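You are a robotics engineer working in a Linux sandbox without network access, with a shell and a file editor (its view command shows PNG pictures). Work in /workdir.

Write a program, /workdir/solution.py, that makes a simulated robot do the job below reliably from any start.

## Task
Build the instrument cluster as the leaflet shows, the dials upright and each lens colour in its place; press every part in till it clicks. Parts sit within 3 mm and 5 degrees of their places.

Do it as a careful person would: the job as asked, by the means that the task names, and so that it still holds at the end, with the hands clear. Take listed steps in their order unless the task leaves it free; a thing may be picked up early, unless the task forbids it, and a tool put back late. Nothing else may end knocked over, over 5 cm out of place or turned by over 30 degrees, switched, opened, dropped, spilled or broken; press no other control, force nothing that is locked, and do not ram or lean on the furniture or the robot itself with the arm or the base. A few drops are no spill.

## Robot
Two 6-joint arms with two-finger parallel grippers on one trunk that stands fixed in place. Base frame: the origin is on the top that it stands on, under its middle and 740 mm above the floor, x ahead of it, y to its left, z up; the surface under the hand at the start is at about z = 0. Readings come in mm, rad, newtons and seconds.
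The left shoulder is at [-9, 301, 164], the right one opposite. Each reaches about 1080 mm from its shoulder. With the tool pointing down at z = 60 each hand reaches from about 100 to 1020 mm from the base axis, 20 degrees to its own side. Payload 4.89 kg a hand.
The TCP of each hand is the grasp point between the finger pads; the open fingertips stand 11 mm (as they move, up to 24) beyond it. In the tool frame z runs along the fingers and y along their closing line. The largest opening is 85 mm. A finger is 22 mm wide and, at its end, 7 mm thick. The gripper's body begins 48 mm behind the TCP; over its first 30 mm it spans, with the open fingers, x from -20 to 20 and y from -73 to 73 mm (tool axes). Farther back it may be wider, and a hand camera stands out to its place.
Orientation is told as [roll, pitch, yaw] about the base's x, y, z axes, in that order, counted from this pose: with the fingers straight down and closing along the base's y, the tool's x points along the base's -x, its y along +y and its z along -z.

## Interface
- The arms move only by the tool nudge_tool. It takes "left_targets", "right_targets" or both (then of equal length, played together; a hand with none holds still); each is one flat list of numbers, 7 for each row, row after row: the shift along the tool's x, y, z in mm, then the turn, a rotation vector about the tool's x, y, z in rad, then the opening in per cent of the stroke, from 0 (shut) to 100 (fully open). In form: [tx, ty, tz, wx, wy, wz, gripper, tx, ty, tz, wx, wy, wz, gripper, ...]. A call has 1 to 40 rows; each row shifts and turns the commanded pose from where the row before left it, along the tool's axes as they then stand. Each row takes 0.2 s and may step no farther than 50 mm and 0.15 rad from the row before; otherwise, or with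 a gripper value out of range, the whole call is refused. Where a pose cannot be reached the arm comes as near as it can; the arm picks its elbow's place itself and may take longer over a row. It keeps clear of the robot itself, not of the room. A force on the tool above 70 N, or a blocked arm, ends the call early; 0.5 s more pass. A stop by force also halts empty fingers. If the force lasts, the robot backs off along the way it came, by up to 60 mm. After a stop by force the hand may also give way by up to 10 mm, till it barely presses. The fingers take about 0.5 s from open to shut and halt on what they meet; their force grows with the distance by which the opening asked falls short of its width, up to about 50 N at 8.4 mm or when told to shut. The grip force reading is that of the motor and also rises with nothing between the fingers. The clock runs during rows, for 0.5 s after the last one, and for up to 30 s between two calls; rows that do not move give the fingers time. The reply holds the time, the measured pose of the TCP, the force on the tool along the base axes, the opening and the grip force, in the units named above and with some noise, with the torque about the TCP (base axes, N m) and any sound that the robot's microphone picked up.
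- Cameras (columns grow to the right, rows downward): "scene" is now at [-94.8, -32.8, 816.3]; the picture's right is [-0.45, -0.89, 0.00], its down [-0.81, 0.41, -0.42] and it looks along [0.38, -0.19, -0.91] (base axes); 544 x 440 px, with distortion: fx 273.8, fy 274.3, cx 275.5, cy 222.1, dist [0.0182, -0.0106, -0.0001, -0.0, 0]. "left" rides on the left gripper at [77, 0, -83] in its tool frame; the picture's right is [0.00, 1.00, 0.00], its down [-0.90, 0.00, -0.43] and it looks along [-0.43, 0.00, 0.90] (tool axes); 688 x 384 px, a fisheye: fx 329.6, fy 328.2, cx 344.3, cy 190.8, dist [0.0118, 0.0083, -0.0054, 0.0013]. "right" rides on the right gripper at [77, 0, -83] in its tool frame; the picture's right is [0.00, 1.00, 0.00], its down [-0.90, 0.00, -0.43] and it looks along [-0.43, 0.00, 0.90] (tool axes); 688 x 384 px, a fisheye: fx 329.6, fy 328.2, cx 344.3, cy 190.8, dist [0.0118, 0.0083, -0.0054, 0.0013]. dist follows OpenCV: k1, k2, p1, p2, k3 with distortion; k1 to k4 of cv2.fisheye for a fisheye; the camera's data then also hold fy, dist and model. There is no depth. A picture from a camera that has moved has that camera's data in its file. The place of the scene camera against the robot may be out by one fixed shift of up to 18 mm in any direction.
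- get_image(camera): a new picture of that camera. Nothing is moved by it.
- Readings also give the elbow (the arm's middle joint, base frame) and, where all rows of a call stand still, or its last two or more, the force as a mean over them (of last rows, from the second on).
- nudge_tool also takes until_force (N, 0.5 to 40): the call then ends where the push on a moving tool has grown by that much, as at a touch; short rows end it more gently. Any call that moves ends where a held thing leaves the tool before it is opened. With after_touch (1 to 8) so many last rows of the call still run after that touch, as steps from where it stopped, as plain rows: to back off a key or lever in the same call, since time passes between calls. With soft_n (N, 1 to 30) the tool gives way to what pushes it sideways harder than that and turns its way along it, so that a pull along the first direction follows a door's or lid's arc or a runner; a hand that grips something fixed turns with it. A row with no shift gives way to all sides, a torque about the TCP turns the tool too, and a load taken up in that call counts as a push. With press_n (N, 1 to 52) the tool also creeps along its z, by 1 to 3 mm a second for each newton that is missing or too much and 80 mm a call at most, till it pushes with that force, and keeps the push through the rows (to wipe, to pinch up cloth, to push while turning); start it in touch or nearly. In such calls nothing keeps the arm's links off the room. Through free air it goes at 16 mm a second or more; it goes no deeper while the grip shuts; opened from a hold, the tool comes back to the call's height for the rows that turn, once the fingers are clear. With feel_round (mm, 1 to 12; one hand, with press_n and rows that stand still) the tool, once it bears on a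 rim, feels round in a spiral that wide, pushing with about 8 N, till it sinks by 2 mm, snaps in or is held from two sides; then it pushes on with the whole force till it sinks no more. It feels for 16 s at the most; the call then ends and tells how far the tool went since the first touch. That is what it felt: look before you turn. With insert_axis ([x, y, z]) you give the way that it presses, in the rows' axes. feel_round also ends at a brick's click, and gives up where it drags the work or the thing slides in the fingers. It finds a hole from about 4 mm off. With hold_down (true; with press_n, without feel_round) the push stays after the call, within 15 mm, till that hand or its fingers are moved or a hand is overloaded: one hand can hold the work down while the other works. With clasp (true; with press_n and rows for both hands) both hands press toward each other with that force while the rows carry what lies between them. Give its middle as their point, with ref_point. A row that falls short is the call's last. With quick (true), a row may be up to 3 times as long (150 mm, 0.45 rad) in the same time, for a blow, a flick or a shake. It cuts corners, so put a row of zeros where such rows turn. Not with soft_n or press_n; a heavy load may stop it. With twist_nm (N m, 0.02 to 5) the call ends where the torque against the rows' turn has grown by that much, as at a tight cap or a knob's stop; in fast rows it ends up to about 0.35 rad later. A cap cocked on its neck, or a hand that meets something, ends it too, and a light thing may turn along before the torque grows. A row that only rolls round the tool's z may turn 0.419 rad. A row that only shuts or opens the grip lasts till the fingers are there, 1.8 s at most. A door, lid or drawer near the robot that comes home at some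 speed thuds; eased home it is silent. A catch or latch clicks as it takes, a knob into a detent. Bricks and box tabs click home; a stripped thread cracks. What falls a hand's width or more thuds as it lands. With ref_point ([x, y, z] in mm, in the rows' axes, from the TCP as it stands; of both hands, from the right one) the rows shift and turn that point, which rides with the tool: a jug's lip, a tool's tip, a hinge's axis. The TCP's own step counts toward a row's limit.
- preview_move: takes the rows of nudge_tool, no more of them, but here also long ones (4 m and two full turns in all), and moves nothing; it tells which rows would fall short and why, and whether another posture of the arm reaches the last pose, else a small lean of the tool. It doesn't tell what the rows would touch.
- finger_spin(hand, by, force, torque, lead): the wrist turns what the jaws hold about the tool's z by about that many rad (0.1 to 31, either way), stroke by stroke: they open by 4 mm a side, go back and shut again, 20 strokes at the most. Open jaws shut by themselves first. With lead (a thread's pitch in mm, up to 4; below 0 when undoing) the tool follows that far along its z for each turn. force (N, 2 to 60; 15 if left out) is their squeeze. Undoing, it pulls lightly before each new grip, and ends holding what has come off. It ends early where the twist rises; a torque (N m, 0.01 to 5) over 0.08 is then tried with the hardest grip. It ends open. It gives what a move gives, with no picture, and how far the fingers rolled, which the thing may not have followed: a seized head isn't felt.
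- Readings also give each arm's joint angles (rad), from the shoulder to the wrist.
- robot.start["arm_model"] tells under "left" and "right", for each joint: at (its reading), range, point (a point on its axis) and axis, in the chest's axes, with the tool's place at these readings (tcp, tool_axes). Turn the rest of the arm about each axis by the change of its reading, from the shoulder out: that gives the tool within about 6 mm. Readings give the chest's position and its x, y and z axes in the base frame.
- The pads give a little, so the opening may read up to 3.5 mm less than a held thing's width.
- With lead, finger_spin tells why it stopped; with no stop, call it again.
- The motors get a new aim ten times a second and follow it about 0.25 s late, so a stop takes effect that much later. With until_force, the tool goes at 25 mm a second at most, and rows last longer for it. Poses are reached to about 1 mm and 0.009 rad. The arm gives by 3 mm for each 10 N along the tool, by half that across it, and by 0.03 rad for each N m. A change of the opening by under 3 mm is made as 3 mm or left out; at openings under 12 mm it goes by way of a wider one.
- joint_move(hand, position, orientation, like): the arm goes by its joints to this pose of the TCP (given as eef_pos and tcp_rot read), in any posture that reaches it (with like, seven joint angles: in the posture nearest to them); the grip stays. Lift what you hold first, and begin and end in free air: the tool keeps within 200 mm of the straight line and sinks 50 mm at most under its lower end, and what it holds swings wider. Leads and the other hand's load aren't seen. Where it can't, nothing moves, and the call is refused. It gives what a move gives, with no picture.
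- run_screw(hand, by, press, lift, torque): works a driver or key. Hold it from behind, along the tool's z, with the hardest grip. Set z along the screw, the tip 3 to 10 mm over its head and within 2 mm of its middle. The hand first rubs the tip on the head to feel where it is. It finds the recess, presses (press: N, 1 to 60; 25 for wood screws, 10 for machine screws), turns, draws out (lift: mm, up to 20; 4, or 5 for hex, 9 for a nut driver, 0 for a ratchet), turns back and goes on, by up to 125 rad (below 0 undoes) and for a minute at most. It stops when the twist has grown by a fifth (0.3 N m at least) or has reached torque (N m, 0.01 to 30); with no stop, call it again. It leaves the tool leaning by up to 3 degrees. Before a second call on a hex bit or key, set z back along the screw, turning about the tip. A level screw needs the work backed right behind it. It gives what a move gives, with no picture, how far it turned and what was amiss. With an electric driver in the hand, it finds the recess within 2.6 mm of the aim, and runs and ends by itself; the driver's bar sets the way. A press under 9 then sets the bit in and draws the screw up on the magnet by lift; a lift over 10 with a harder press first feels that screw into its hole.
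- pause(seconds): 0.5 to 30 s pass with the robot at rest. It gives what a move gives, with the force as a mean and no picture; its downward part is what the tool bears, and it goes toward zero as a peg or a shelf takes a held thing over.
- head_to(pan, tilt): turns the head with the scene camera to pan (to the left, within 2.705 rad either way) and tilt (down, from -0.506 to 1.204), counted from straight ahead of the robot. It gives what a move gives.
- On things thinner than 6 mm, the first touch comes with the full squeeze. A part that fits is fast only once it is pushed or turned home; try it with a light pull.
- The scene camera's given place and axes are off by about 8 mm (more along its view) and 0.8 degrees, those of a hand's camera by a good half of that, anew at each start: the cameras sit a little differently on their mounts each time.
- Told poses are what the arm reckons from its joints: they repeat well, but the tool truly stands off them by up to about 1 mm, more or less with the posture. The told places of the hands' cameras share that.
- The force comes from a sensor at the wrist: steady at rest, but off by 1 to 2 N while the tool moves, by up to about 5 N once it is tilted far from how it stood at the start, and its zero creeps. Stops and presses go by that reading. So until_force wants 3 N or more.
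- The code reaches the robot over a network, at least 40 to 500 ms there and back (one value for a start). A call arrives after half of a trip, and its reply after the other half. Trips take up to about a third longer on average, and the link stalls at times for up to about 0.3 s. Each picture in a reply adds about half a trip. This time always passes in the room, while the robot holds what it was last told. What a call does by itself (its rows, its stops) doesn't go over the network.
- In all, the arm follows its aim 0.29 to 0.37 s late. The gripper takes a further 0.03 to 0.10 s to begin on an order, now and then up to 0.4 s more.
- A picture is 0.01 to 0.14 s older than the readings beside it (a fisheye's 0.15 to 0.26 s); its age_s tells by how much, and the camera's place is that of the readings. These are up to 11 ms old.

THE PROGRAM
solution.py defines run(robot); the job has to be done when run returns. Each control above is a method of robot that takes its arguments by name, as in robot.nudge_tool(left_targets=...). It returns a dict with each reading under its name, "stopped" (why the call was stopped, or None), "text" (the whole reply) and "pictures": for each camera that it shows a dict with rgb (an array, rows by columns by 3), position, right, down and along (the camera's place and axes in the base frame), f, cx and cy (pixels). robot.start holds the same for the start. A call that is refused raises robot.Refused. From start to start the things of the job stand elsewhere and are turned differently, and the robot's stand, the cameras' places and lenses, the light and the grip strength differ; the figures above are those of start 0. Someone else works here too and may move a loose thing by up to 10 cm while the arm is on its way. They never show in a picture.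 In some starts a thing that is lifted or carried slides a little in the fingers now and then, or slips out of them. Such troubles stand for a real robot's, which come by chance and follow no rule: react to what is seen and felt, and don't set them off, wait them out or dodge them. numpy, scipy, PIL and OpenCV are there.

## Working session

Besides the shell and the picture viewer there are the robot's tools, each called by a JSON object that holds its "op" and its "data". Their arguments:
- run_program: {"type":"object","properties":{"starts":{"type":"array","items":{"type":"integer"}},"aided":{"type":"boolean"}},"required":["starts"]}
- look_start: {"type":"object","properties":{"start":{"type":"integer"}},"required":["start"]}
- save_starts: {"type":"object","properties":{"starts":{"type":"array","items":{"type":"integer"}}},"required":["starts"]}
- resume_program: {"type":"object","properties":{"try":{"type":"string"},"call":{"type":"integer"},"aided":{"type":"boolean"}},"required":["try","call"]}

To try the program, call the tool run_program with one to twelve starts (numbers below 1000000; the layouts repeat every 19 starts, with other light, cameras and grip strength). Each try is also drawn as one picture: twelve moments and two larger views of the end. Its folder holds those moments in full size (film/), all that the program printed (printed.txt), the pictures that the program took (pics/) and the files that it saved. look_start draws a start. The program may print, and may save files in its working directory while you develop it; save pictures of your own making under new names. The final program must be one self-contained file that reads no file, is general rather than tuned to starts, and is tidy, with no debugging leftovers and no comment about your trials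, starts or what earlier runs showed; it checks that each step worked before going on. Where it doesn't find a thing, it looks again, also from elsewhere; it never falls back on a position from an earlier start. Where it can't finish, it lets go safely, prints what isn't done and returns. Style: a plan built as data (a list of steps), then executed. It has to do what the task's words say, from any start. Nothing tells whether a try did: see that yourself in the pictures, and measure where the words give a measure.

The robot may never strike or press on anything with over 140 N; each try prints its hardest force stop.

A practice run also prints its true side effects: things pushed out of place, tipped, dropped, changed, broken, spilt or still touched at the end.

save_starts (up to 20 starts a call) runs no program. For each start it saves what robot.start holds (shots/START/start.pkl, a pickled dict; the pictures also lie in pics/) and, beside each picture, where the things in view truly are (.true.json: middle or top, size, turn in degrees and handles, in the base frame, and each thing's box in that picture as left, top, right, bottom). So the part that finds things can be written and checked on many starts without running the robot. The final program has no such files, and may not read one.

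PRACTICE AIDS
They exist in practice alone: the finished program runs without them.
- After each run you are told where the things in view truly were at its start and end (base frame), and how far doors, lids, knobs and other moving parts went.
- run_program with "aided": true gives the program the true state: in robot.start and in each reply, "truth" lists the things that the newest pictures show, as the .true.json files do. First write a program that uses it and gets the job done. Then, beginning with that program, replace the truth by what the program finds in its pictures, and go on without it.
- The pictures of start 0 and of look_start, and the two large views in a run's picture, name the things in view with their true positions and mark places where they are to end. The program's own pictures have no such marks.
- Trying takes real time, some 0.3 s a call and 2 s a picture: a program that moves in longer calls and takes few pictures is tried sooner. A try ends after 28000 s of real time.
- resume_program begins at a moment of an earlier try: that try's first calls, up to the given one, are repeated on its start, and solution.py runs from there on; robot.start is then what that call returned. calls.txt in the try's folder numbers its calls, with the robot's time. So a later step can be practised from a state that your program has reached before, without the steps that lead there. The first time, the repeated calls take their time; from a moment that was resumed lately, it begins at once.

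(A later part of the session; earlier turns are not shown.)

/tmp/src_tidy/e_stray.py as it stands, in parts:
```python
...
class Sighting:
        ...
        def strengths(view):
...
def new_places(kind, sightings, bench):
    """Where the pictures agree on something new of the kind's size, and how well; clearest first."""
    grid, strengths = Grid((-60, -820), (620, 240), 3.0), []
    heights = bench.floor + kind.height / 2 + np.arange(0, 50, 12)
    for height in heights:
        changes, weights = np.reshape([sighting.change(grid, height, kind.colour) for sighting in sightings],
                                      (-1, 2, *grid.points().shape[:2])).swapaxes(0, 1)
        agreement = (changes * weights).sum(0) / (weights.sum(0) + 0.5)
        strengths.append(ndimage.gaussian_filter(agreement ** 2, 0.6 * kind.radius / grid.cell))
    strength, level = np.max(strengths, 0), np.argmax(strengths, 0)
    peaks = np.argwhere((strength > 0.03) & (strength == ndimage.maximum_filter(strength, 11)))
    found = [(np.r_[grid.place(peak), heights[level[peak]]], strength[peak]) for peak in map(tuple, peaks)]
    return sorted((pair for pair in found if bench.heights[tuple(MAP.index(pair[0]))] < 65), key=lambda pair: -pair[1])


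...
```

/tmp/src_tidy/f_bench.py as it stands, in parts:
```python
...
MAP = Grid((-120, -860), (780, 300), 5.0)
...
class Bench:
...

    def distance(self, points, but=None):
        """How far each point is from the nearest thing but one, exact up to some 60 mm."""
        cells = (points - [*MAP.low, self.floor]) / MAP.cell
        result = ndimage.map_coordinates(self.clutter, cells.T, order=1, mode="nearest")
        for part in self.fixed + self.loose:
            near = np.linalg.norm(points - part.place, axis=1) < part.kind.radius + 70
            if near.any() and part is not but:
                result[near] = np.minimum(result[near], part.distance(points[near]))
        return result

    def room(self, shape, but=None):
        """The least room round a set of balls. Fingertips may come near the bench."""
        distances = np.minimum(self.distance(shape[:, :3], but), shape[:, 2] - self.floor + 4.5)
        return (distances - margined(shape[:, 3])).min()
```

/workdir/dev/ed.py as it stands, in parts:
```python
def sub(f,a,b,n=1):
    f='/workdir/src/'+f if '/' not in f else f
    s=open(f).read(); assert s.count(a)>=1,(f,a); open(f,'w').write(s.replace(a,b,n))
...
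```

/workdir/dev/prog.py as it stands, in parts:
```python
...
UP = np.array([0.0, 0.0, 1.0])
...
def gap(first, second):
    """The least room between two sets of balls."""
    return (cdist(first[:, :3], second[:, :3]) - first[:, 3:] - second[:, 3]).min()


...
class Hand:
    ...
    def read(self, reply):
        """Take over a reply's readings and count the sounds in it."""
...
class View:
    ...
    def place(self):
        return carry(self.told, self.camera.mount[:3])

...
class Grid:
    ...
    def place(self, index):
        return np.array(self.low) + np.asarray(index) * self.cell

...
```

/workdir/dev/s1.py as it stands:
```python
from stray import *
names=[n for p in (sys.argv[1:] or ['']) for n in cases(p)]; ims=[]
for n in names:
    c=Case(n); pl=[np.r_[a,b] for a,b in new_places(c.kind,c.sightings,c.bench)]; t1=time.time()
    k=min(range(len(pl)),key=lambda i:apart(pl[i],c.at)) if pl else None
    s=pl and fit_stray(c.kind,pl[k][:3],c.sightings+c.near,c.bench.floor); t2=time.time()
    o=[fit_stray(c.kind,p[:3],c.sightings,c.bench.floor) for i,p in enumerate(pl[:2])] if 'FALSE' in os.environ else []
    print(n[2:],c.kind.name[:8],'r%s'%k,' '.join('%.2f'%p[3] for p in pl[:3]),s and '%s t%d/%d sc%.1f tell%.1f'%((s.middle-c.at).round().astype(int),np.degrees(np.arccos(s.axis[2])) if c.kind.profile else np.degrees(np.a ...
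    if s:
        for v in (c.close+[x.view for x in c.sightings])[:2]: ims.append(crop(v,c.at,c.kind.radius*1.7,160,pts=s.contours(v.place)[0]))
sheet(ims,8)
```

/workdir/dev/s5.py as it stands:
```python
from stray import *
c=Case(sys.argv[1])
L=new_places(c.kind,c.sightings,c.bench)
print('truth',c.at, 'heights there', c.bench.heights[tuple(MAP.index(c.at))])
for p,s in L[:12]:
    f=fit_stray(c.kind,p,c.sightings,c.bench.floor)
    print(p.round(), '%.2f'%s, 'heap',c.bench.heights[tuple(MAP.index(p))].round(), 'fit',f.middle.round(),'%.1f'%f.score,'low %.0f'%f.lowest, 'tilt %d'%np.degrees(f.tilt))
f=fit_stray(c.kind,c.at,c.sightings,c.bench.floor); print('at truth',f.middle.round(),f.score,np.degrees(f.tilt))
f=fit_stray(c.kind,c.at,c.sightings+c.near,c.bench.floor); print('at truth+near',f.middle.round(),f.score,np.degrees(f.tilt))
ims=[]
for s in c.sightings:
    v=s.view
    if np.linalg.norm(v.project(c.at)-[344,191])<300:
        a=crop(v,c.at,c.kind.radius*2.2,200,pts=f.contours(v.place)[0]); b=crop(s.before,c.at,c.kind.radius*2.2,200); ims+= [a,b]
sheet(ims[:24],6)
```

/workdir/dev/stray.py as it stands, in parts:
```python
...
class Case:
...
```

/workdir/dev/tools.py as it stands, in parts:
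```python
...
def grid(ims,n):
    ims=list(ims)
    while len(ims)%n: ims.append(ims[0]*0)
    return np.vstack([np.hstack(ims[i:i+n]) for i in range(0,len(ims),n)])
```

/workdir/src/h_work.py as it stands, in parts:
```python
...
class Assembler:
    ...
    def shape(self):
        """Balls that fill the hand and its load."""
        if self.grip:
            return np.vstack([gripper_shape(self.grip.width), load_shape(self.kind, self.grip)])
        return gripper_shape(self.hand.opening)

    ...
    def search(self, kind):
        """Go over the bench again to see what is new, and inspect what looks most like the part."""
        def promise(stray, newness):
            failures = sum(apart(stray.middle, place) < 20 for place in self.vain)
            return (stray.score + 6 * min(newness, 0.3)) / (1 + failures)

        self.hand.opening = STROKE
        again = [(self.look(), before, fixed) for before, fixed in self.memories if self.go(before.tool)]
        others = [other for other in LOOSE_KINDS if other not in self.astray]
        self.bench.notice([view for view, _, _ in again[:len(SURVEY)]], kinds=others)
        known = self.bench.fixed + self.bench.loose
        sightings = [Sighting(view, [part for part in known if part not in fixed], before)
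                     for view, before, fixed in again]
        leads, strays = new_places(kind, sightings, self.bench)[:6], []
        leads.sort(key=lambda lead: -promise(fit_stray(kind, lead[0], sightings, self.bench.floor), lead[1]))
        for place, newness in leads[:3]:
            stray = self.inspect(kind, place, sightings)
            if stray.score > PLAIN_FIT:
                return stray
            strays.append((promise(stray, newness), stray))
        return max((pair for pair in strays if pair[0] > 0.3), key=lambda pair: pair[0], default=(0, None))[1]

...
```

```bash
cd /workdir && cat src/d_parts.py; grep -n "bench.distance\|\.distance(" src/*.py
```

```text
# ---------------------------------------------------------------------------------------------
# The parts: how they look, what room they take and how they can be held. A part's frame has its
# origin under its middle. Its x points to the glass of a lying bulb, to twelve o'clock on a dial,
# and to the far side of housing and cover; u, v and w are a point's place in that frame.
# ---------------------------------------------------------------------------------------------

def ramp(value, none, full):
    return np.clip((value - none) / (full - none), 0.0, 1.0)


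def shade(name, channels):
    """How well each pixel fits a named shade: from 0 to 1, or on an open scale for the comparatives."""
    light, cool, green = np.moveaxis(channels, -1, 0)
    shades = {
        "bench": lambda: ramp(np.hypot(cool, 1.5 * green), 0.24, 0.14),
        "wood": lambda: shade("bench", channels) * ramp(light, 0.0, 0.2),
        "grey": lambda: ramp(cool, 0.08, 0.18) * ramp(cool, 0.85, 0.7) * ramp(np.abs(green), 0.2, 0.13),
        "white": lambda: shade("grey", channels) * ramp(light, 0.0, 0.25),
        "dark": lambda: ramp(cool, 0.08, 0.18) * ramp(np.abs(green), 0.2, 0.13) * ramp(light, 0.35, 0.1),
        "steel blue": lambda: ramp(cool, 0.55, 0.7),
        "orange": lambda: ramp(cool, -0.25, -0.45) * ramp(green, -0.25, -0.12) * ramp(light, -0.6, -0.35),
        "red": lambda: ramp(green, -0.18, -0.32) * ramp(cool, 0.1, -0.1),
        "green": lambda: ramp(green, 0.3, 0.45) * ramp(cool, -0.15, 0.15),
        "blue": lambda: ramp(cool, 0.9, 1.15) * ramp(green, 0.35, 0.2),
        "cooler": lambda: cool,
        "warmer": lambda: -np.exp(cool),
        "greener": lambda: green,
        "redder": lambda: -np.exp(green + cool / 2),
        "lighter": lambda: 0.3 * light,
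        "darker": lambda: -0.3 * np.exp(light),
        "paler": lambda: cool + 0.3 * light,
    }
    return 1 - shade(name[4:], channels) if name.startswith("not ") else shades[name]()


@dataclass
class Rim:
    """An edge that shows in pictures: inside it, the shade named as contrast is stronger."""
    places: np.ndarray
    normals: np.ndarray
    profile: list
    contrast: str

    @property
    def tangents(self):
        return self.normals @ [[0, 1, 0], [-1, 0, 0]]

    def outline(self, eye):
        """The points of the profile, (outward, height), that stand out farthest for an eye in the part's frame."""
        out, height = np.array(self.profile, float).T
        ahead = ((self.places - eye[:2]) * self.normals).sum(1)[:, None] + out
        best = np.argmax(np.arctan2(ahead, eye[2] - height), 1)
        return np.column_stack([self.places + self.normals * out[best, None], height[best]])


def circle(count):
    angles = np.arange(count) * 2 * np.pi / count
    return np.column_stack([np.cos(angles), np.sin(angles)])


def rectangle(half_length, half_width):
    return np.array([(1.0, -1), (1, 1), (-1, 1), (-1, -1)]) * [half_length, half_width]


def round_rim(middle, profile, contrast, count=36, hole=False):
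    """A rim round a point; its profile is given as (radius, height)."""
    sign = -1 if hole else 1
    return Rim(np.tile(middle, (count, 1)), sign * circle(count), [(sign * r, z) for r, z in profile], contrast)


def straight_rim(corners, profile, contrast, spacing=6.0):
    """A rim along corners that run anticlockwise."""
    places, normals = [], []
    for a, b in zip(np.array(corners[:-1], float), np.array(corners[1:], float)):
        length = np.linalg.norm(b - a)
        count, margin = max(3, int(length / spacing)), min(3.0, 0.25 * length) / length
        places.append(a + np.linspace(margin, 1 - margin, count)[:, None] * (b - a))
        normals.append(np.tile([b[1] - a[1], a[0] - b[0]], (count, 1)) / length)
    return Rim(np.vstack(places), np.vstack(normals), profile, contrast)


def box(u, v, near, far, half):
    """Signed distance from a rectangle that is symmetric in v."""
    along, across = np.maximum(near - u, u - far), np.abs(v) - half
    return np.where((along > 0) & (across > 0), np.hypot(along, across), np.maximum(along, across))


def band(distance, low, high):
    return (distance >= low) & (distance <= high)


def ring(low, high):
    return lambda u, v: band(np.hypot(u, v), low, high)


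def prisms(w, *layers):
    """Distance from upright bodies, each given as (distance from its outline, height)."""
    return np.min([np.hypot(np.maximum(outline, 0), np.maximum(w - top, 0)) for outline, top in layers], 0)


@dataclass(eq=False)
class Grip:
    """The tool's pose in the part's frame. A grip that does not fit serves only to move the part.

    With drag, the fingertips stand on top of the part, to push it home or to draw it along by that much."""
    hold: np.ndarray
    width: float
    lean: float
    fits: bool
    edge: bool = False
    drag: np.ndarray = None


def grips(middle, width, tip, yaws, leans, fits=False, edge=False, rise=5.0):
    """Grips about a point of the part, with the pads' lowest corners at the height tip.

    Leaning pads end higher than that at the point itself, by rise at the most. With edge, the
    point lies near a side of the pads, which leaves more room on that side."""
    found = []
    for yaw, lean in itertools.product(yaws, leans):
        axes, low_side = attitude(yaw, lean), -1 if lean < 0 else 1
        most = rise / np.tan(abs(lean) + 1e-9)
        aheads = [3.5 - 3 * abs(lean), PAD_WIDTH - 3.5] if edge else [min(PAD_WIDTH / 2 * np.cos(lean), most)]
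        for ahead in (ahead for ahead in aheads if ahead <= most):
            corner = np.r_[middle, tip] + low_side * ahead * heading(yaw)
            hold = pose(corner - axes @ [-low_side * PAD_WIDTH / 2, 0, fingertip(width)], axes)
            found.append(Grip(hold, width, lean, fits, edge))
    return found


@dataclass(eq=False)
class Kind:
    """What all parts of one kind have in common.

    Patches (shade, region) find a part in a picture flattened at level; rims then place it exactly.
    Top tells where the fingertips can stand on it: over which point, how far over it and how far apart.
    The rest serves for a part that has fallen. Stood upright, a round one has a profile of (radius, height,
    how clearly that edge shows within the outline) and waists (middle, width) at which it can be gripped;
    lightness tells how much that counts beside colour in its edges."""
    name: str
    height: float
    outline: np.ndarray
    solid: callable
    patches: list
    rims: list
    level: float
    cell: float = 1.5
    turns: int = 1
    strictness: float = 1.0
    needle: float = None
    grips: list = field(default_factory=list)
    top: tuple = None
    blocks: list = None
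    profile: list = None
    waists: list = None
    lightness: float = 1.0
    colour: str = "not bench"
    mouth: float = None
    upright: np.ndarray = field(default_factory=lambda: np.eye(4))

    def radius(self):
        return np.linalg.norm(self.outline, axis=1).max()

    def skin(self):
        """Points on a round part."""
        rings = [np.insert(radius * circle(24), 2, height, 1) for radius, height, _ in self.profile]
        return carry(inverse(self.upright), np.vstack(rings))

    def shape(self):
        """Small balls round the part's sides and under it."""
        corners = np.vstack([self.outline, self.outline[:1]])
        return np.vstack([balls([*a * scale, w], [*b * scale, w], 0.5, 12) for a, b in zip(corners, corners[1:])
                          for scale, w in ((1, 0), (1, self.height), (0.6, 0))])


ANY_YAW = np.radians(np.arange(-180, 180, 15))
ENDWISE, CROSSWISE = np.array([0, np.pi]), np.array([-np.pi / 2, np.pi / 2])
LEANS = (0, 0.15, -0.15, 0.3, -0.3, 0.45, -0.45, 0.6, -0.6, 0.8)
FINE_LEANS = LEANS + (0.07, -0.07, 0.23, -0.23, 0.38, -0.38)
FAR_LEANS = (0.95, 1.1)  # to reach under the overhang of the arm's base
SOCKETS = [(-31.0, 32.0 * k) for k in (2, 1, 0, -1, -2)]
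LEFT_WELL, RIGHT_WELL = (16.0, 35.0), (16.0, -42.0)
WEB = (16.0, -6.35)
CASE = [(54, -57), (54, 57), (30.5, 79.8), (-39, 83.8), (-52, 74), (-52, -74), (-39, -83.8), (30.5, -79.8), (54, -57)]
TAPER = 0.0575


def case(u, v):
    """Signed distance from the outline that housing and cover share."""
    return np.max([((u - a[0]) * (b[1] - a[1]) - (v - a[1]) * (b[0] - a[0])) / np.hypot(b[0] - a[0], b[1] - a[1])
                   for a, b in zip(CASE, CASE[1:])], 0)


def to_sockets(u, v):
    """Distance from the nearest socket's middle."""
    return np.min([np.hypot(u - a, v - b) for a, b in SOCKETS], 0)


def to_windows(u, v):
    """Signed distance from the cover's two windows."""
    return np.minimum(np.hypot(u - LEFT_WELL[0], v - LEFT_WELL[1]) - 26,
                      np.hypot(u - RIGHT_WELL[0], v - RIGHT_WELL[1]) - 21)


def lens_kind(colour, contrast):
    """A lens is a coloured dome on a hollow stem."""
    return Kind(
        colour + " lens", 16, 11 * circle(12),
        solid=lambda u, v, w: prisms(w, (np.hypot(u, v) - 11, 16)),
        patches=[(colour, ring(0, 9)), ("not " + colour, ring(17, 20)), ("not " + colour, ring(14, 17))],
        rims=[round_rim((0, 0), [(11, 5.5), (11, 12), (9.5, 15)], contrast)],
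        level=12, top=((0, 0, 0), 16, 0), colour=colour, mouth=6.6,
        profile=[(0, 5.5, 0), (6.6, 5.5, 0.2), (6.6, 0, 1), (8.2, 0, 0.2), (8.2, 5.5, 0.1), (11, 5.5, 0.2),
                 (11, 13, 0.2), (0, 16, 0)],
        waists=[((0, 0, 9.5), 22)],
        grips=[*grips((0, 0), 22, 6.5, ANY_YAW, LEANS[:5], fits=True, rise=1.7),
               *grips((0, 0), 22, 2.5, ANY_YAW, LEANS[3:]),
               *grips((0, 0), 22, 2.5, ANY_YAW, FAR_LEANS, rise=-1.0),
               *grips((0, 0), 22, 8, ANY_YAW, FINE_LEANS, edge=True, rise=3.0)])


def dial_kind(name, radius, needle):
    """A dial has a key at twelve o'clock; its needle rests at a fixed angle from there."""
    beside_key = (ENDWISE[:, None] + np.radians(np.arange(-50, 51, 12.5))).ravel()
    return Kind(
        name, 26, (radius + 1) * circle(20),
        solid=lambda u, v, w: prisms(w, (np.hypot(u, v) - radius, 26), (box(u, v, 0, radius + 4, 4), 22)),
        patches=[("white", ring(0, radius - 6)), ("white", ring(radius - 5, radius - 2)),
                 ("not white", ring(radius + 1.5, radius + 4))],
        rims=[round_rim((0, 0), [(radius + 0.4, 25.3)], "paler", 48)],
        level=26, top=((0, 0, 0), 26, 2 * radius - 18), needle=needle,
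        profile=[(0, 0, 0), (radius, 0, 1), (radius, 26, 1), (0, 26, 0)],
        waists=[((0, 0, 13), 2 * radius)],
        grips=[*grips((0, 0), 2 * radius, 14, beside_key, LEANS[:3], fits=True),
               *grips((0, 0), 2 * radius, 8, beside_key, LEANS),
               *grips((0, 0), 2 * radius, 17, beside_key, LEANS)])


def bezel_kind(name, radius):
    """A bezel is a chrome ring on a narrower collar."""
    return Kind(
        name, 14, radius * circle(20),
        solid=lambda u, v, w: prisms(w, (np.hypot(u, v) - radius, 14)),
        patches=[("grey", ring(radius - 4.5, radius - 1)), ("not grey", ring(radius + 2, radius + 5)),
                 ("not white", ring(0, radius - 15))],
        rims=[round_rim((0, 0), [(radius + 0.1, 11.5)], "cooler", 48)],
        level=13, top=((0, 0, 0), 14, 2 * radius - 12),
        profile=[(radius - 6.6, 0.8, 1), (radius - 3.5, 0.4, 0.4), (radius - 3.5, 6, 0.2), (radius + 0.2, 6, 1),
                 (radius + 0.2, 11.5, 1), (radius - 3.2, 14, 0), (radius - 6.4, 11.7, 1)],
        waists=[((0, 0, 9), 2 * radius)],
        grips=[*grips((0, 0), 2 * radius, 6, ANY_YAW, LEANS[:3], fits=True, rise=1.0),
               *grips((0, 0), 2 * radius, 2.5, ANY_YAW, LEANS[3:], rise=3.0)])


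def bulb_kind():
    """A bulb lies on its side, so it is taken with the hand leaning far over its glass."""
    def plan(u, v):
        return np.minimum(box(u, v, -5, 12, 6), box(u, v, -12, 0, 4.4))

    def flanks(first, last, radius):
        section, line = [(radius * a, 6 + radius * b) for a, b in circle(24)], [(first, 0), (last, 0)]
        return [straight_rim(ends, section, "cooler", 1.5) for ends in (line, line[::-1])]

    low = functools.partial(grips, rise=2.0)
    by_pin = low((-9, 0), 10.5, 1.5, ENDWISE, FINE_LEANS, edge=True)
    clear_of_collar = [grip for grip in by_pin if grip.hold[0, 2] < 0.2]
    return Kind(
        "bulb", 12, rectangle(12, 6),
        solid=lambda u, v, w: np.hypot(np.maximum(np.abs(u) - 12, 0), np.maximum(np.hypot(v, w - 6) - 6, 0)),
        patches=[("white", lambda u, v: box(u, v, 0, 10, 4.5) <= 0),
                 ("grey", lambda u, v: box(u, v, -10.5, 0, 3) <= 0),
                 ("not grey", lambda u, v: band(plan(u, v), 2.5, 5))],
        rims=[*flanks(-3, 12, 6), *flanks(-12, -5, 3.9),
              straight_rim([(-1, -3), (-1, 3)], [(0, 11.8)], "cooler", 1.0),
              straight_rim([(-12, 2.5), (-12, -2.5)], [(0, 3), (0, 9)], "cooler", 1.0)],
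        level=6, cell=1.2, turns=16, top=((6, 0, 6), 6, 0), lightness=0.12,
        upright=pose([6, 0, 12], about_y(-np.pi / 2)),
        profile=[(0, 0, 0), (3.3, 0, 0), (4, 1, 0), (4, 8, 0), (6, 8, 0.3), (6, 12, 1), (6, 20, 0), (5.4, 22, 0),
                 (3.8, 23.2, 0), (0, 24, 0)],
        waists=[((7, 0, 6), 12), ((1, 0, 6), 12), ((-9, 0, 6), 9)],
        grips=[*low((4.2, 0), 12, 1.2, [0], [1.05], fits=True),
               *low((0, 0), 24, 1.5, CROSSWISE, LEANS[:7]),
               *low((0, 0), 24, 1.5, CROSSWISE, LEANS[7:], rise=0.7),
               *low((0, 0), 24, 1.5, CROSSWISE, FAR_LEANS, rise=-2.0),
               *low((0, 0), 24, 1.5, CROSSWISE, FINE_LEANS, edge=True),
               *low((5, 0), 12, 1.5, ENDWISE, LEANS),
               *low((8, 0), 12, 1.5, ENDWISE, FINE_LEANS, edge=True),
               *low((2, 0), 12, 1.5, ENDWISE, FINE_LEANS + FAR_LEANS, edge=True),
               *clear_of_collar])


def cover_kind():
    """The cover is taken by the web between its windows, or between a window and the wall."""
    def face(u, v):
        return (case(u, v) < -4) & (to_windows(u, v) > 3) & (to_sockets(u, v) > 11) & (u > -42)

    return Kind(
        "cover", 40, np.array(CASE[:-1], float),
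        solid=lambda u, v, w: prisms(w, (np.maximum(case(u, v), -to_windows(u, v)), 25.5), (box(u, v, 46, 55, 60), 40)),
        patches=[("dark", face), ("not dark", lambda u, v: to_windows(u, v) < -5),
                 ("not dark", lambda u, v: band(case(u, v), 12, 18)),
                 ("dark", lambda u, v: band(to_windows(u, v), 2, 7))],
        rims=[round_rim(LEFT_WELL, [(25.7, 24.5)], "cooler", hole=True),
              round_rim(RIGHT_WELL, [(20.7, 24.5)], "cooler", hole=True),
              straight_rim(CASE[1:], [(0, 0), (0, 24.5)], "cooler")],
        level=25, cell=4.0, turns=72, strictness=0.5, top=((*WEB, 0), 25, 0),
        grips=[*grips(WEB, 35.5, 20.5, ENDWISE, [0], fits=True),
               *grips(WEB, 35.5, 14, ENDWISE, LEANS),
               *grips((-29.8, 35), 44.4, 14, CROSSWISE, LEANS),
               *grips((-27, -42), 50.1, 14, CROSSWISE, LEANS),
               *grips((18, 69.5), 22, 14, ENDWISE - TAPER, LEANS),
               *grips((17.6, -70.2), 20.7, 14, ENDWISE + TAPER, LEANS)])


def housing_kind():
    """The white housing with its sockets and wells, bolted to the bench on a blue plate."""
    def solid(u, v, w):
        outline, bolts = case(u, v), np.hypot(np.abs(u) - 34.3, np.abs(v) - 94.5) - 4
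        wall, lip = np.maximum(outline, -7 - outline), np.abs(outline + 5) - 2
        return prisms(w, (box(u, v, -42, 42, 102), 10), (bolts, 14), (outline, 16), (wall, 22), (lip, 26),
                      (to_sockets(u, v) - 8, 27), (np.abs(to_windows(u, v) - 3.8) - 1.5, 23.5))

    plate_end = np.array([(42, 86), (42, 102), (-42, 102), (-42, 86)])
    return Kind(
        "housing", 27,
        np.array([(54, -58), (54, 58), (42, 69), (42, 102), (-42, 102), (-42, 82), (-52, 74),
                  (-52, -74), (-42, -82), (-42, -102), (42, -102), (42, -69)], float),
        solid=solid,
        patches=[("white", lambda u, v: (case(u, v) < -4) & (to_sockets(u, v) > 12)),
                 ("not white", lambda u, v: to_sockets(u, v) < 7),
                 ("not white", lambda u, v: band(case(u, v), 6, 12)),
                 ("steel blue", lambda u, v: (np.abs(u) < 26) & band(np.abs(v), 90, 99))],
        rims=[*(straight_rim(side, [(0.5, 9.2), (0.5, 21.7), (-4, 26)], "cooler") for side in (CASE[:2], CASE[4:6])),
              *(round_rim(middle, [(7.85, 15.6), (7.85, 26.7)], "darker", 16) for middle in SOCKETS),
              *(straight_rim(side * plate_end, [(-0.3, 0), (-0.3, 9.2)], "cooler") for side in (1, -1))],
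        level=22, cell=3.0, turns=72,
        blocks=[(np.array(CASE[:-1], float), 24), (rectangle(42, 102), 10)])


def rack_kind():
    """The wooden strip before the housing, which is only in the way."""
    return Kind(
        "rack", 16, rectangle(11, 100),
        solid=lambda u, v, w: prisms(w, (box(u, v, -11, 11, 100), 16)),
        patches=[("wood", lambda u, v: box(u, v, -10, 10, 95) <= 0),
                 ("not wood", lambda u, v: band(box(u, v, -11, 11, 95), 2, 8))],
        rims=[*(straight_rim(side * np.array([(11, -88), (11, 88)]), [(0, 15)], "lighter") for side in (1, -1)),
              round_rim((0, 0), [(4.8, 15)], "lighter", 16, hole=True)],
        level=15, cell=2.0, turns=72)


HOUSING, RACK, COVER, BULB = housing_kind(), rack_kind(), cover_kind(), bulb_kind()
SPEEDOMETER = dial_kind("speedometer", 27.5, needle=np.radians(125))
FUEL_GAUGE = dial_kind("fuel gauge", 22.5, needle=np.radians(65.5))
LARGE_BEZEL, SMALL_BEZEL = bezel_kind("large bezel", 29), bezel_kind("small bezel", 24)
ORANGE_LENS, GREEN_LENS = lens_kind("orange", "warmer"), lens_kind("green", "greener")
BLUE_LENS, RED_LENS = lens_kind("blue", "cooler"), lens_kind("red", "redder")
LOOSE_KINDS = [COVER, SPEEDOMETER, FUEL_GAUGE, LARGE_BEZEL, SMALL_BEZEL,
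               ORANGE_LENS, GREEN_LENS, BLUE_LENS, RED_LENS, BULB]
KINDS = {kind.name: kind for kind in LOOSE_KINDS}


src/f_bench.py:90:                result[near] = np.minimum(result[near], part.distance(points[near]))
src/f_bench.py:95:        distances = np.minimum(self.distance(shape[:, :3], but), shape[:, 2] - self.floor + 4.5)
src/g_plan.py:128:            distances = self.bench.distance(np.linspace(core, core + drag, length // 2).reshape(-1, 3), part)
src/g_plan.py:180:        free = self.bench.distance(spots + 3 * UP) - min(kind.radius, 55)
src/g_plan.py:186:            parts = [part for part in parts if self.bench.distance(carry(part.frame, kind.shape[:, :3])).min() > 6]
```

```bash
cd /workdir/dev && (FALSE=1 python3 s1.py > /tmp/s1_before.txt 2>&1; true) && cp -r ../src /tmp/src_before_rest && python3 - <<'E'
from ed import *
sub('f_bench.py','''    def distance(self, points, but=None):
        """How far each point is from the nearest thing but one, exact up to some 60 mm."""
        cells = (points - [*MAP.low, self.floor]) / MAP.cell
        result = ndimage.map_coordinates(self.clutter, cells.T, order=1, mode="nearest")
        for part''','''    def gap(self, points, but=None):
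        """How far each point is from the nearest known thing but one, exact up to some 60 mm."""
        result = np.full(len(points), np.inf)
        for part''')
sub('f_bench.py','''        return result

    def room(''','''        return result

    def distance(self, points, but=None):
        """The same with the clutter counted in."""
        cells = (points - [*MAP.low, self.floor]) / MAP.cell
        return np.minimum(ndimage.map_coordinates(self.clutter, cells.T, order=1, mode="nearest"), self.gap(points, but))

    def could_bear(self, kind, middles):
        """Whether a part could rest with its middle at each place: neither in mid-air nor deep in a known thing."""
        points = np.reshape(middles, (-1, 3))
        borne = np.minimum(self.gap(points), points[:, 2] - self.floor) < kind.radius + 6
        return np.reshape(borne & (self.gap(points + 12 * UP) > 0), np.shape(middles)[:-1])

    def room(''')
sub('e_stray.py','np.arange(0, 50, 12)','np.arange(0, 61, 12)')
sub('e_stray.py','''        strengths.append(ndimage.gaussian_filter(agreement ** 2, 0.6 * kind.radius / grid.cell))
''','''        strengths.append(ndimage.gaussian_filter(agreement ** 2, 0.6 * kind.radius / grid.cell)
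                         * bench.could_bear(kind, grid.points(height)))
''')
sub('h_work.py','''            strays.append((promise(stray, newness), stray))
''','''            strays.append((promise(stray, newness) * self.bench.could_bear(kind, stray.middle), stray))
''')
E
cat ed.py; ./build.sh; python3 s5.py 069_166_03;  FALSE=1 python3 s1.py > /tmp/s1_after.txt 2>&1; paste -d'\n' <(cut -c1-110 /tmp/s1_before.txt) <(cut -c1-110 /tmp/s1_after.txt) | sed 's/ [0-9]*s$//' | uniq -c | awk '$1==1' | cut -c9-
```

```text
def sub(f,a,b,n=1):
    f='/workdir/src/'+f if '/' not in f else f
    s=open(f).read(); assert s.count(a)>=1,(f,a); open(f,'w').write(s.replace(a,b,n))
def cut(f,a,b,new):
    f='/workdir/src/'+f if '/' not in f else f
    s=open(f).read(); i=s.index(a); j=s.index(b,i+1) if b else len(s); open(f,'w').write(s[:i]+new+s[j:])
2046 solution.py
truth [ 294. -194.   62.] heights there 0.0
[ 300. -208.   44.] 0.26 heap 0.0 fit [ 293. -194.   63.] 1.7 low 49 tilt 24
[ 501. -169.   32.] 0.08 heap 28.0 fit [ 498. -178.   55.] -0.9 low 31 tilt 83
[ 315. -292.    8.] 0.05 heap 0.0 fit [ 313. -275.   30.] -1.9 low 5 tilt 110
at truth [ 293. -194.   64.] 1.674522339521773 25.212566271991204
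at truth+near [ 293. -194.   64.] 1.674522339521773 25.212566271991204
Still running in the background as job /tmp/bash_jobs.1000/d390baf3e52b (pid 12401).
```

```bash
tail -n +8 /tmp/bash_jobs.1000/d390baf3e52b/stdout | tail -n +7 | cut -c1-120; wc -l /tmp/s1_*.txt
```

```text
7_20_12 large be r2 0.75 0.69 0.49 [0 0 2] t3/3 sc1.2 tell0.0 ['-3.6', '-1.6']
7_20_12 large be r1 0.75 0.69 0.33 [ 37 -30  18] t116/3 sc-1.6 tell0.0 ['-3.6', '-1.6']
7_20_13 large be r0 0.78 0.41 0.33 [-57 -55 -22] t83/12 sc-2.3 tell0.0 ['-2.3', '0.6']
7_20_13 large be r0 0.78 0.33 0.23 [-57 -55 -22] t83/12 sc-2.3 tell0.0 ['-2.3', '-1.5']
7_20_18 small be r4 0.75 0.74 0.47 [0 1 1] t0/0 sc3.0 tell0.0 ['-2.5', '-0.6']
7_20_18 small be r2 0.75 0.74 0.38 [0 1 1] t0/0 sc3.0 tell0.0 ['-2.5', '-0.6']
7_21_02 speedome r0 0.64 0.43 0.35 [-1  2  0] t2/0 sc3.1 tell5.9 ['2.4', '0.1']
7_21_02 speedome r0 0.64 0.19 0.04 [-1  2  0] t2/0 sc3.1 tell5.9 ['2.4', '-0.3']
7_21_03 fuel gau r0 0.64 0.47 0.41 [-1  1  1] t2/0 sc4.0 tell3.9 ['2.8', '0.0']
7_21_03 fuel gau r0 0.64 0.21 0.07 [-1  1  1] t2/0 sc4.0 tell3.9 ['2.8', '-0.4']
7_21_04 large be r0 0.45 0.35 0.33 [0 0 2] t0/0 sc2.2 tell0.0 ['2.2', '-0.1']
7_21_04 large be r0 0.45 0.19 0.06 [0 0 2] t0/0 sc2.2 tell0.0 ['2.2', '0.7']
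7_21_10 blue len r0 0.60 0.05 [0 0 1] t141/143 sc2.4 tell4.5 ['2.0', '0.3']
7_21_10 blue len r0 0.60 [0 0 1] t141/143 sc2.4 tell4.5 ['2.0']
7_21_11 blue len r0 0.51 0.05 [0 1 1] t94/90 sc3.0 tell5.9 ['3.7', '0.5']
7_21_11 blue len r0 0.51 [0 1 1] t94/90 sc3.0 tell5.9 ['3.7']
7_26_01 bulb r0 0.22 0.03 0.03 [0 0 0] t180/180 sc3.4 tell0.0 ['3.0', '0.3']
7_26_01 bulb r0 0.22 [0 0 0] t180/180 sc3.4 tell0.0 ['3.0']
7_26_03 speedome r2 0.39 0.33 0.32 [ 0  0 -2] t90/90 sc2.7 tell0.0 ['-0.1', '0.4']
7_26_03 speedome r0 0.32 0.20 0.05 [ 0  0 -2] t90/90 sc2.7 tell0.0 ['2.7', '0.8']
4_86_05 fuel gau r4 0.31 0.29 0.23 [-1  0  0] t8/9 sc3.0 tell5.9 ['-0.4', '-0.3']
4_86_05 fuel gau r1 0.22 0.21 0.13 [-1  0  0] t8/9 sc3.0 tell5.9 ['1.4', '3.0']
9_166_00 bulb r0 0.28 0.04 0.03 [-1  0  1] t85/90 sc3.2 tell0.0 ['2.4', '-inf']
9_166_00 bulb r0 0.28 0.03 0.03 [-1  0  1] t85/90 sc3.2 tell0.0 ['2.4', '0.2']
9_166_03 small be r0 0.30 0.15 0.15 [  2   1 -32] t132/24 sc-1.9 tell0.0 ['-0.7', '-0.8']
9_166_03 small be r0 0.26 0.08 0.05 [-1  0  1] t25/24 sc1.2 tell0.0 ['1.7', '-0.9']
  55 /tmp/s1_after.txt
  55 /tmp/s1_before.txt
 110 total
```

```bash
cd /workdir/dev && python3 s5.py 057_20_12; python3 s5.py 057_20_13; python3 - <<'E'
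from stray import *
c=Case('057_20_12'); print(c.truth); print([(p.kind.name,p.place.round()) for p in c.known])
E
```

```text
Traceback (most recent call last):
  File "/workdir/dev/s5.py", line 2, in <module>
    c=Case(sys.argv[1])
  File "/workdir/dev/stray.py", line 8, in __init__
    S=pickle.load(open('/workdir/cases/'+name+'.pkl','rb')); s.name=name; s.kind=K[S['kind']]; cam=Camera(); cam.mount,cam.tints=S['cam']
                  ~~~~^^^^^^^^^^^^^^^^^^^^^^^^^^^^^^^^^^^^
FileNotFoundError: [Errno 2] No such file or directory: '/workdir/cases/057_20_12.pkl'
Traceback (most recent call last):
  File "/workdir/dev/s5.py", line 2, in <module>
    c=Case(sys.argv[1])
  File "/workdir/dev/stray.py", line 8, in __init__
    S=pickle.load(open('/workdir/cases/'+name+'.pkl','rb')); s.name=name; s.kind=K[S['kind']]; cam=Camera(); cam.mount,cam.tints=S['cam']
                  ~~~~^^^^^^^^^^^^^^^^^^^^^^^^^^^^^^^^^^^^
FileNotFoundError: [Errno 2] No such file or directory: '/workdir/cases/057_20_13.pkl'
Traceback (most recent call last):
  File "<stdin>", line 2, in <module>
  File "/workdir/dev/stray.py", line 8, in __init__
    S=pickle.load(open('/workdir/cases/'+name+'.pkl','rb')); s.name=name; s.kind=K[S['kind']]; cam=Camera(); cam.mount,cam.tints=S['cam']
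                  ~~~~^^^^^^^^^^^^^^^^^^^^^^^^^^^^^^^^^^^^
FileNotFoundError: [Errno 2] No such file or directory: '/workdir/cases/057_20_12.pkl'
```

```bash
cd /workdir/dev && ls ../cases | grep _20_1; n=$(ls ../cases | grep 7_20_12 | sed 's/.pkl//'); python3 s5.py $n; python3 - <<E
from stray import *
c=Case('$n'); print(c.truth); print([(p.kind.name,p.place.round()) for p in c.known])
E
```

```text
037_20_12.pkl
037_20_13.pkl
037_20_18.pkl
truth [ 297. -359.   57.] heights there 0.0
[ 282. -421.    8.] 0.75 heap 0.0 fit [ 308. -447.   33.] -3.6 low 16 tilt 25
[ 321. -409.   56.] 0.69 heap 0.0 fit [ 334. -389.   75.] -1.6 low 47 tilt 116
[ 510. -376.   32.] 0.33 heap 64.0 fit [ 506. -362.   56.] -1.5 low 27 tilt 105
[ 504. -274.   32.] 0.23 heap 58.0 fit [ 487. -290.   35.] -0.3 low 6 tilt 78
at truth [ 297. -359.   59.] 1.133646229173868 0.0
at truth+near [ 297. -359.   59.] 1.133646229173868 0.0
{'name': 'large bezel', 'centre': [297.0, -359.0, 57.0], 'size': [58.0, 58.0, 14.0], 'yaw': 132.0, 'tilt': 3, 'foot_top_z': [47.0, 66.0]}
[('housing', array([ 288., -404.,    1.])), ('rack', array([ 174., -397.,    1.])), ('bulb', array([ 254., -474.,   33.])), ('bulb', array([ 251., -436.,   33.])), ('bulb', array([ 251., -406.,   33.])), ('bulb', array([ 254., -378.,   33.])), ('bulb', array([ 253., -345.,   33.])), ('speedometer', array([ 304., -369.,   17.])), ('green lens', array([ 345., -588.,    1.])), ('orange lens', array([ 421., -545.,    1.])), ('red lens', array([ 398., -658.,    1.])), ('blue lens', array([ 268., -647.,    1.])), ('small bezel', array([ 387., -408.,    1.])), ('orange lens', array([ 124., -281.,    1.]))]
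```

```bash
cd /workdir && dev/build.sh && awk 'length>120 {print FILENAME": "FNR}' src/*.py; python3 /tmp/eq.py; cat src/a_geometry.py | head -40; grep -n "truth\|pickle\|open(" solution.py
```

```text
2046 solution.py
src/f_bench.py: 95
cover []
speedometer []
fuel gauge []
large bezel ['grips']
small bezel ['grips']
orange lens ['grips']
green lens ['grips']
blue lens ['grips']
red lens ['grips']
bulb ['grips']
housing []
rack []
True True True True """Build the instrument cluster with the right arm, guided by its hand camera, its wrist force and the clicks.

PLAN lists the parts in the leaflet's order. For each one the Assembler finds it, takes it (laying it down
for a better grip if need be), feels it into its place and pushes until it clicks. A part that falls or does
not go in is searched for, set right and tried again."""
import copy
import functools
import itertools
from dataclasses import dataclass, field, replace

import cv2
import numpy as np
from scipy import ndimage
from scipy.optimize import least_squares
from scipy.spatial.distance import cdist
from scipy.spatial.transform import Rotation

# ---------------------------------------------------------------------------------------------
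# Poses: 4 x 4 matrices in the base frame, in mm and rad
# ---------------------------------------------------------------------------------------------

UP = np.array([0.0, 0.0, 1.0])
FINGERS_DOWN = np.diag([-1.0, 1.0, -1.0])


class Trouble(Exception):
    """Something did not go as it should; the message says what."""


def unit(vectors):
    return vectors / np.linalg.norm(vectors, axis=-1, keepdims=True)


def heading(angle):
    return np.array([np.cos(angle), np.sin(angle), 0.0])


def about_z(angle):
    c, s = np.cos(angle), np.sin(angle)
    return np.array([[c, -s, 0.0], [s, c, 0.0], [0.0, 0.0, 1.0]])
1981:    def reopen(self, step):
1994:                return self.reopen(step)
1999:        self.reopen(newest_first[0])Traceback (most recent call last):
  File "/tmp/eq.py", line 18, in <module>
    print(np.allclose(A.HEAD_POST,B.HEAD_POST))
          ~~~~~~~~~~~^^^^^^^^^^^^^^^^^^^^^^^^^
    res = all(isclose(a, b, rtol=rtol, atol=atol, equal_nan=equal_nan))
              ~~~~~~~^^^^^^^^^^^^^^^^^^^^^^^^^^^^^^^^^^^^^^^^^^^^^^^^^
    result = (less_equal(abs(x - y), atol + rtol * abs(y))
                             ~~^~~
ValueError: operands could not be broadcast together with shapes (75,4) (73,4) 
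```

```bash
cd /workdir/dev && python3 - <<'E'
from ed import *
sub('f_bench.py','''        return np.minimum(ndimage.map_coordinates(self.clutter, cells.T, order=1, mode="nearest"), self.gap(points, but))
''','''        to_clutter = ndimage.map_coordinates(self.clutter, cells.T, order=1, mode="nearest")
        return np.minimum(to_clutter, self.gap(points, but))
''')
E
cat > names.py <<'E'
import ast,builtins,collections
s=open('/workdir/dev/prog.py').read(); t=ast.parse(s)
loads=collections.Counter(); defs=set(); top=set()
for n in ast.walk(t):
    if isinstance(n,ast.Name):
        if isinstance(n.ctx,ast.Load): loads[n.id]+=1
        else: defs.add(n.id)
    elif isinstance(n,ast.Attribute) and isinstance(n.ctx,ast.Load): loads['.'+n.attr]+=1
    elif isinstance(n,(ast.FunctionDef,ast.ClassDef)): defs.add(n.name)
    elif isinstance(n,ast.arg): defs.add(n.arg)
    elif isinstance(n,ast.alias): defs.add((n.asname or n.name).split('.')[0])
    elif isinstance(n,ast.ExceptHandler) and n.name: defs.add(n.name)
print('undefined',[k for k in loads if k[0]!='.' and k not in defs and not hasattr(builtins,k)])
print('unused',[k for k in defs if not loads[k] and not loads['.'+k]])
print('long',[i+1 for i,l in enumerate(s.split('\n')) if len(l)>120])
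E
./build.sh; python3 names.py; cp ../solution.py /workdir/dev/solution_v1.py
```

```text
2047 solution.py
undefined []
unused ['__init__', '_', 'run']
long []
```

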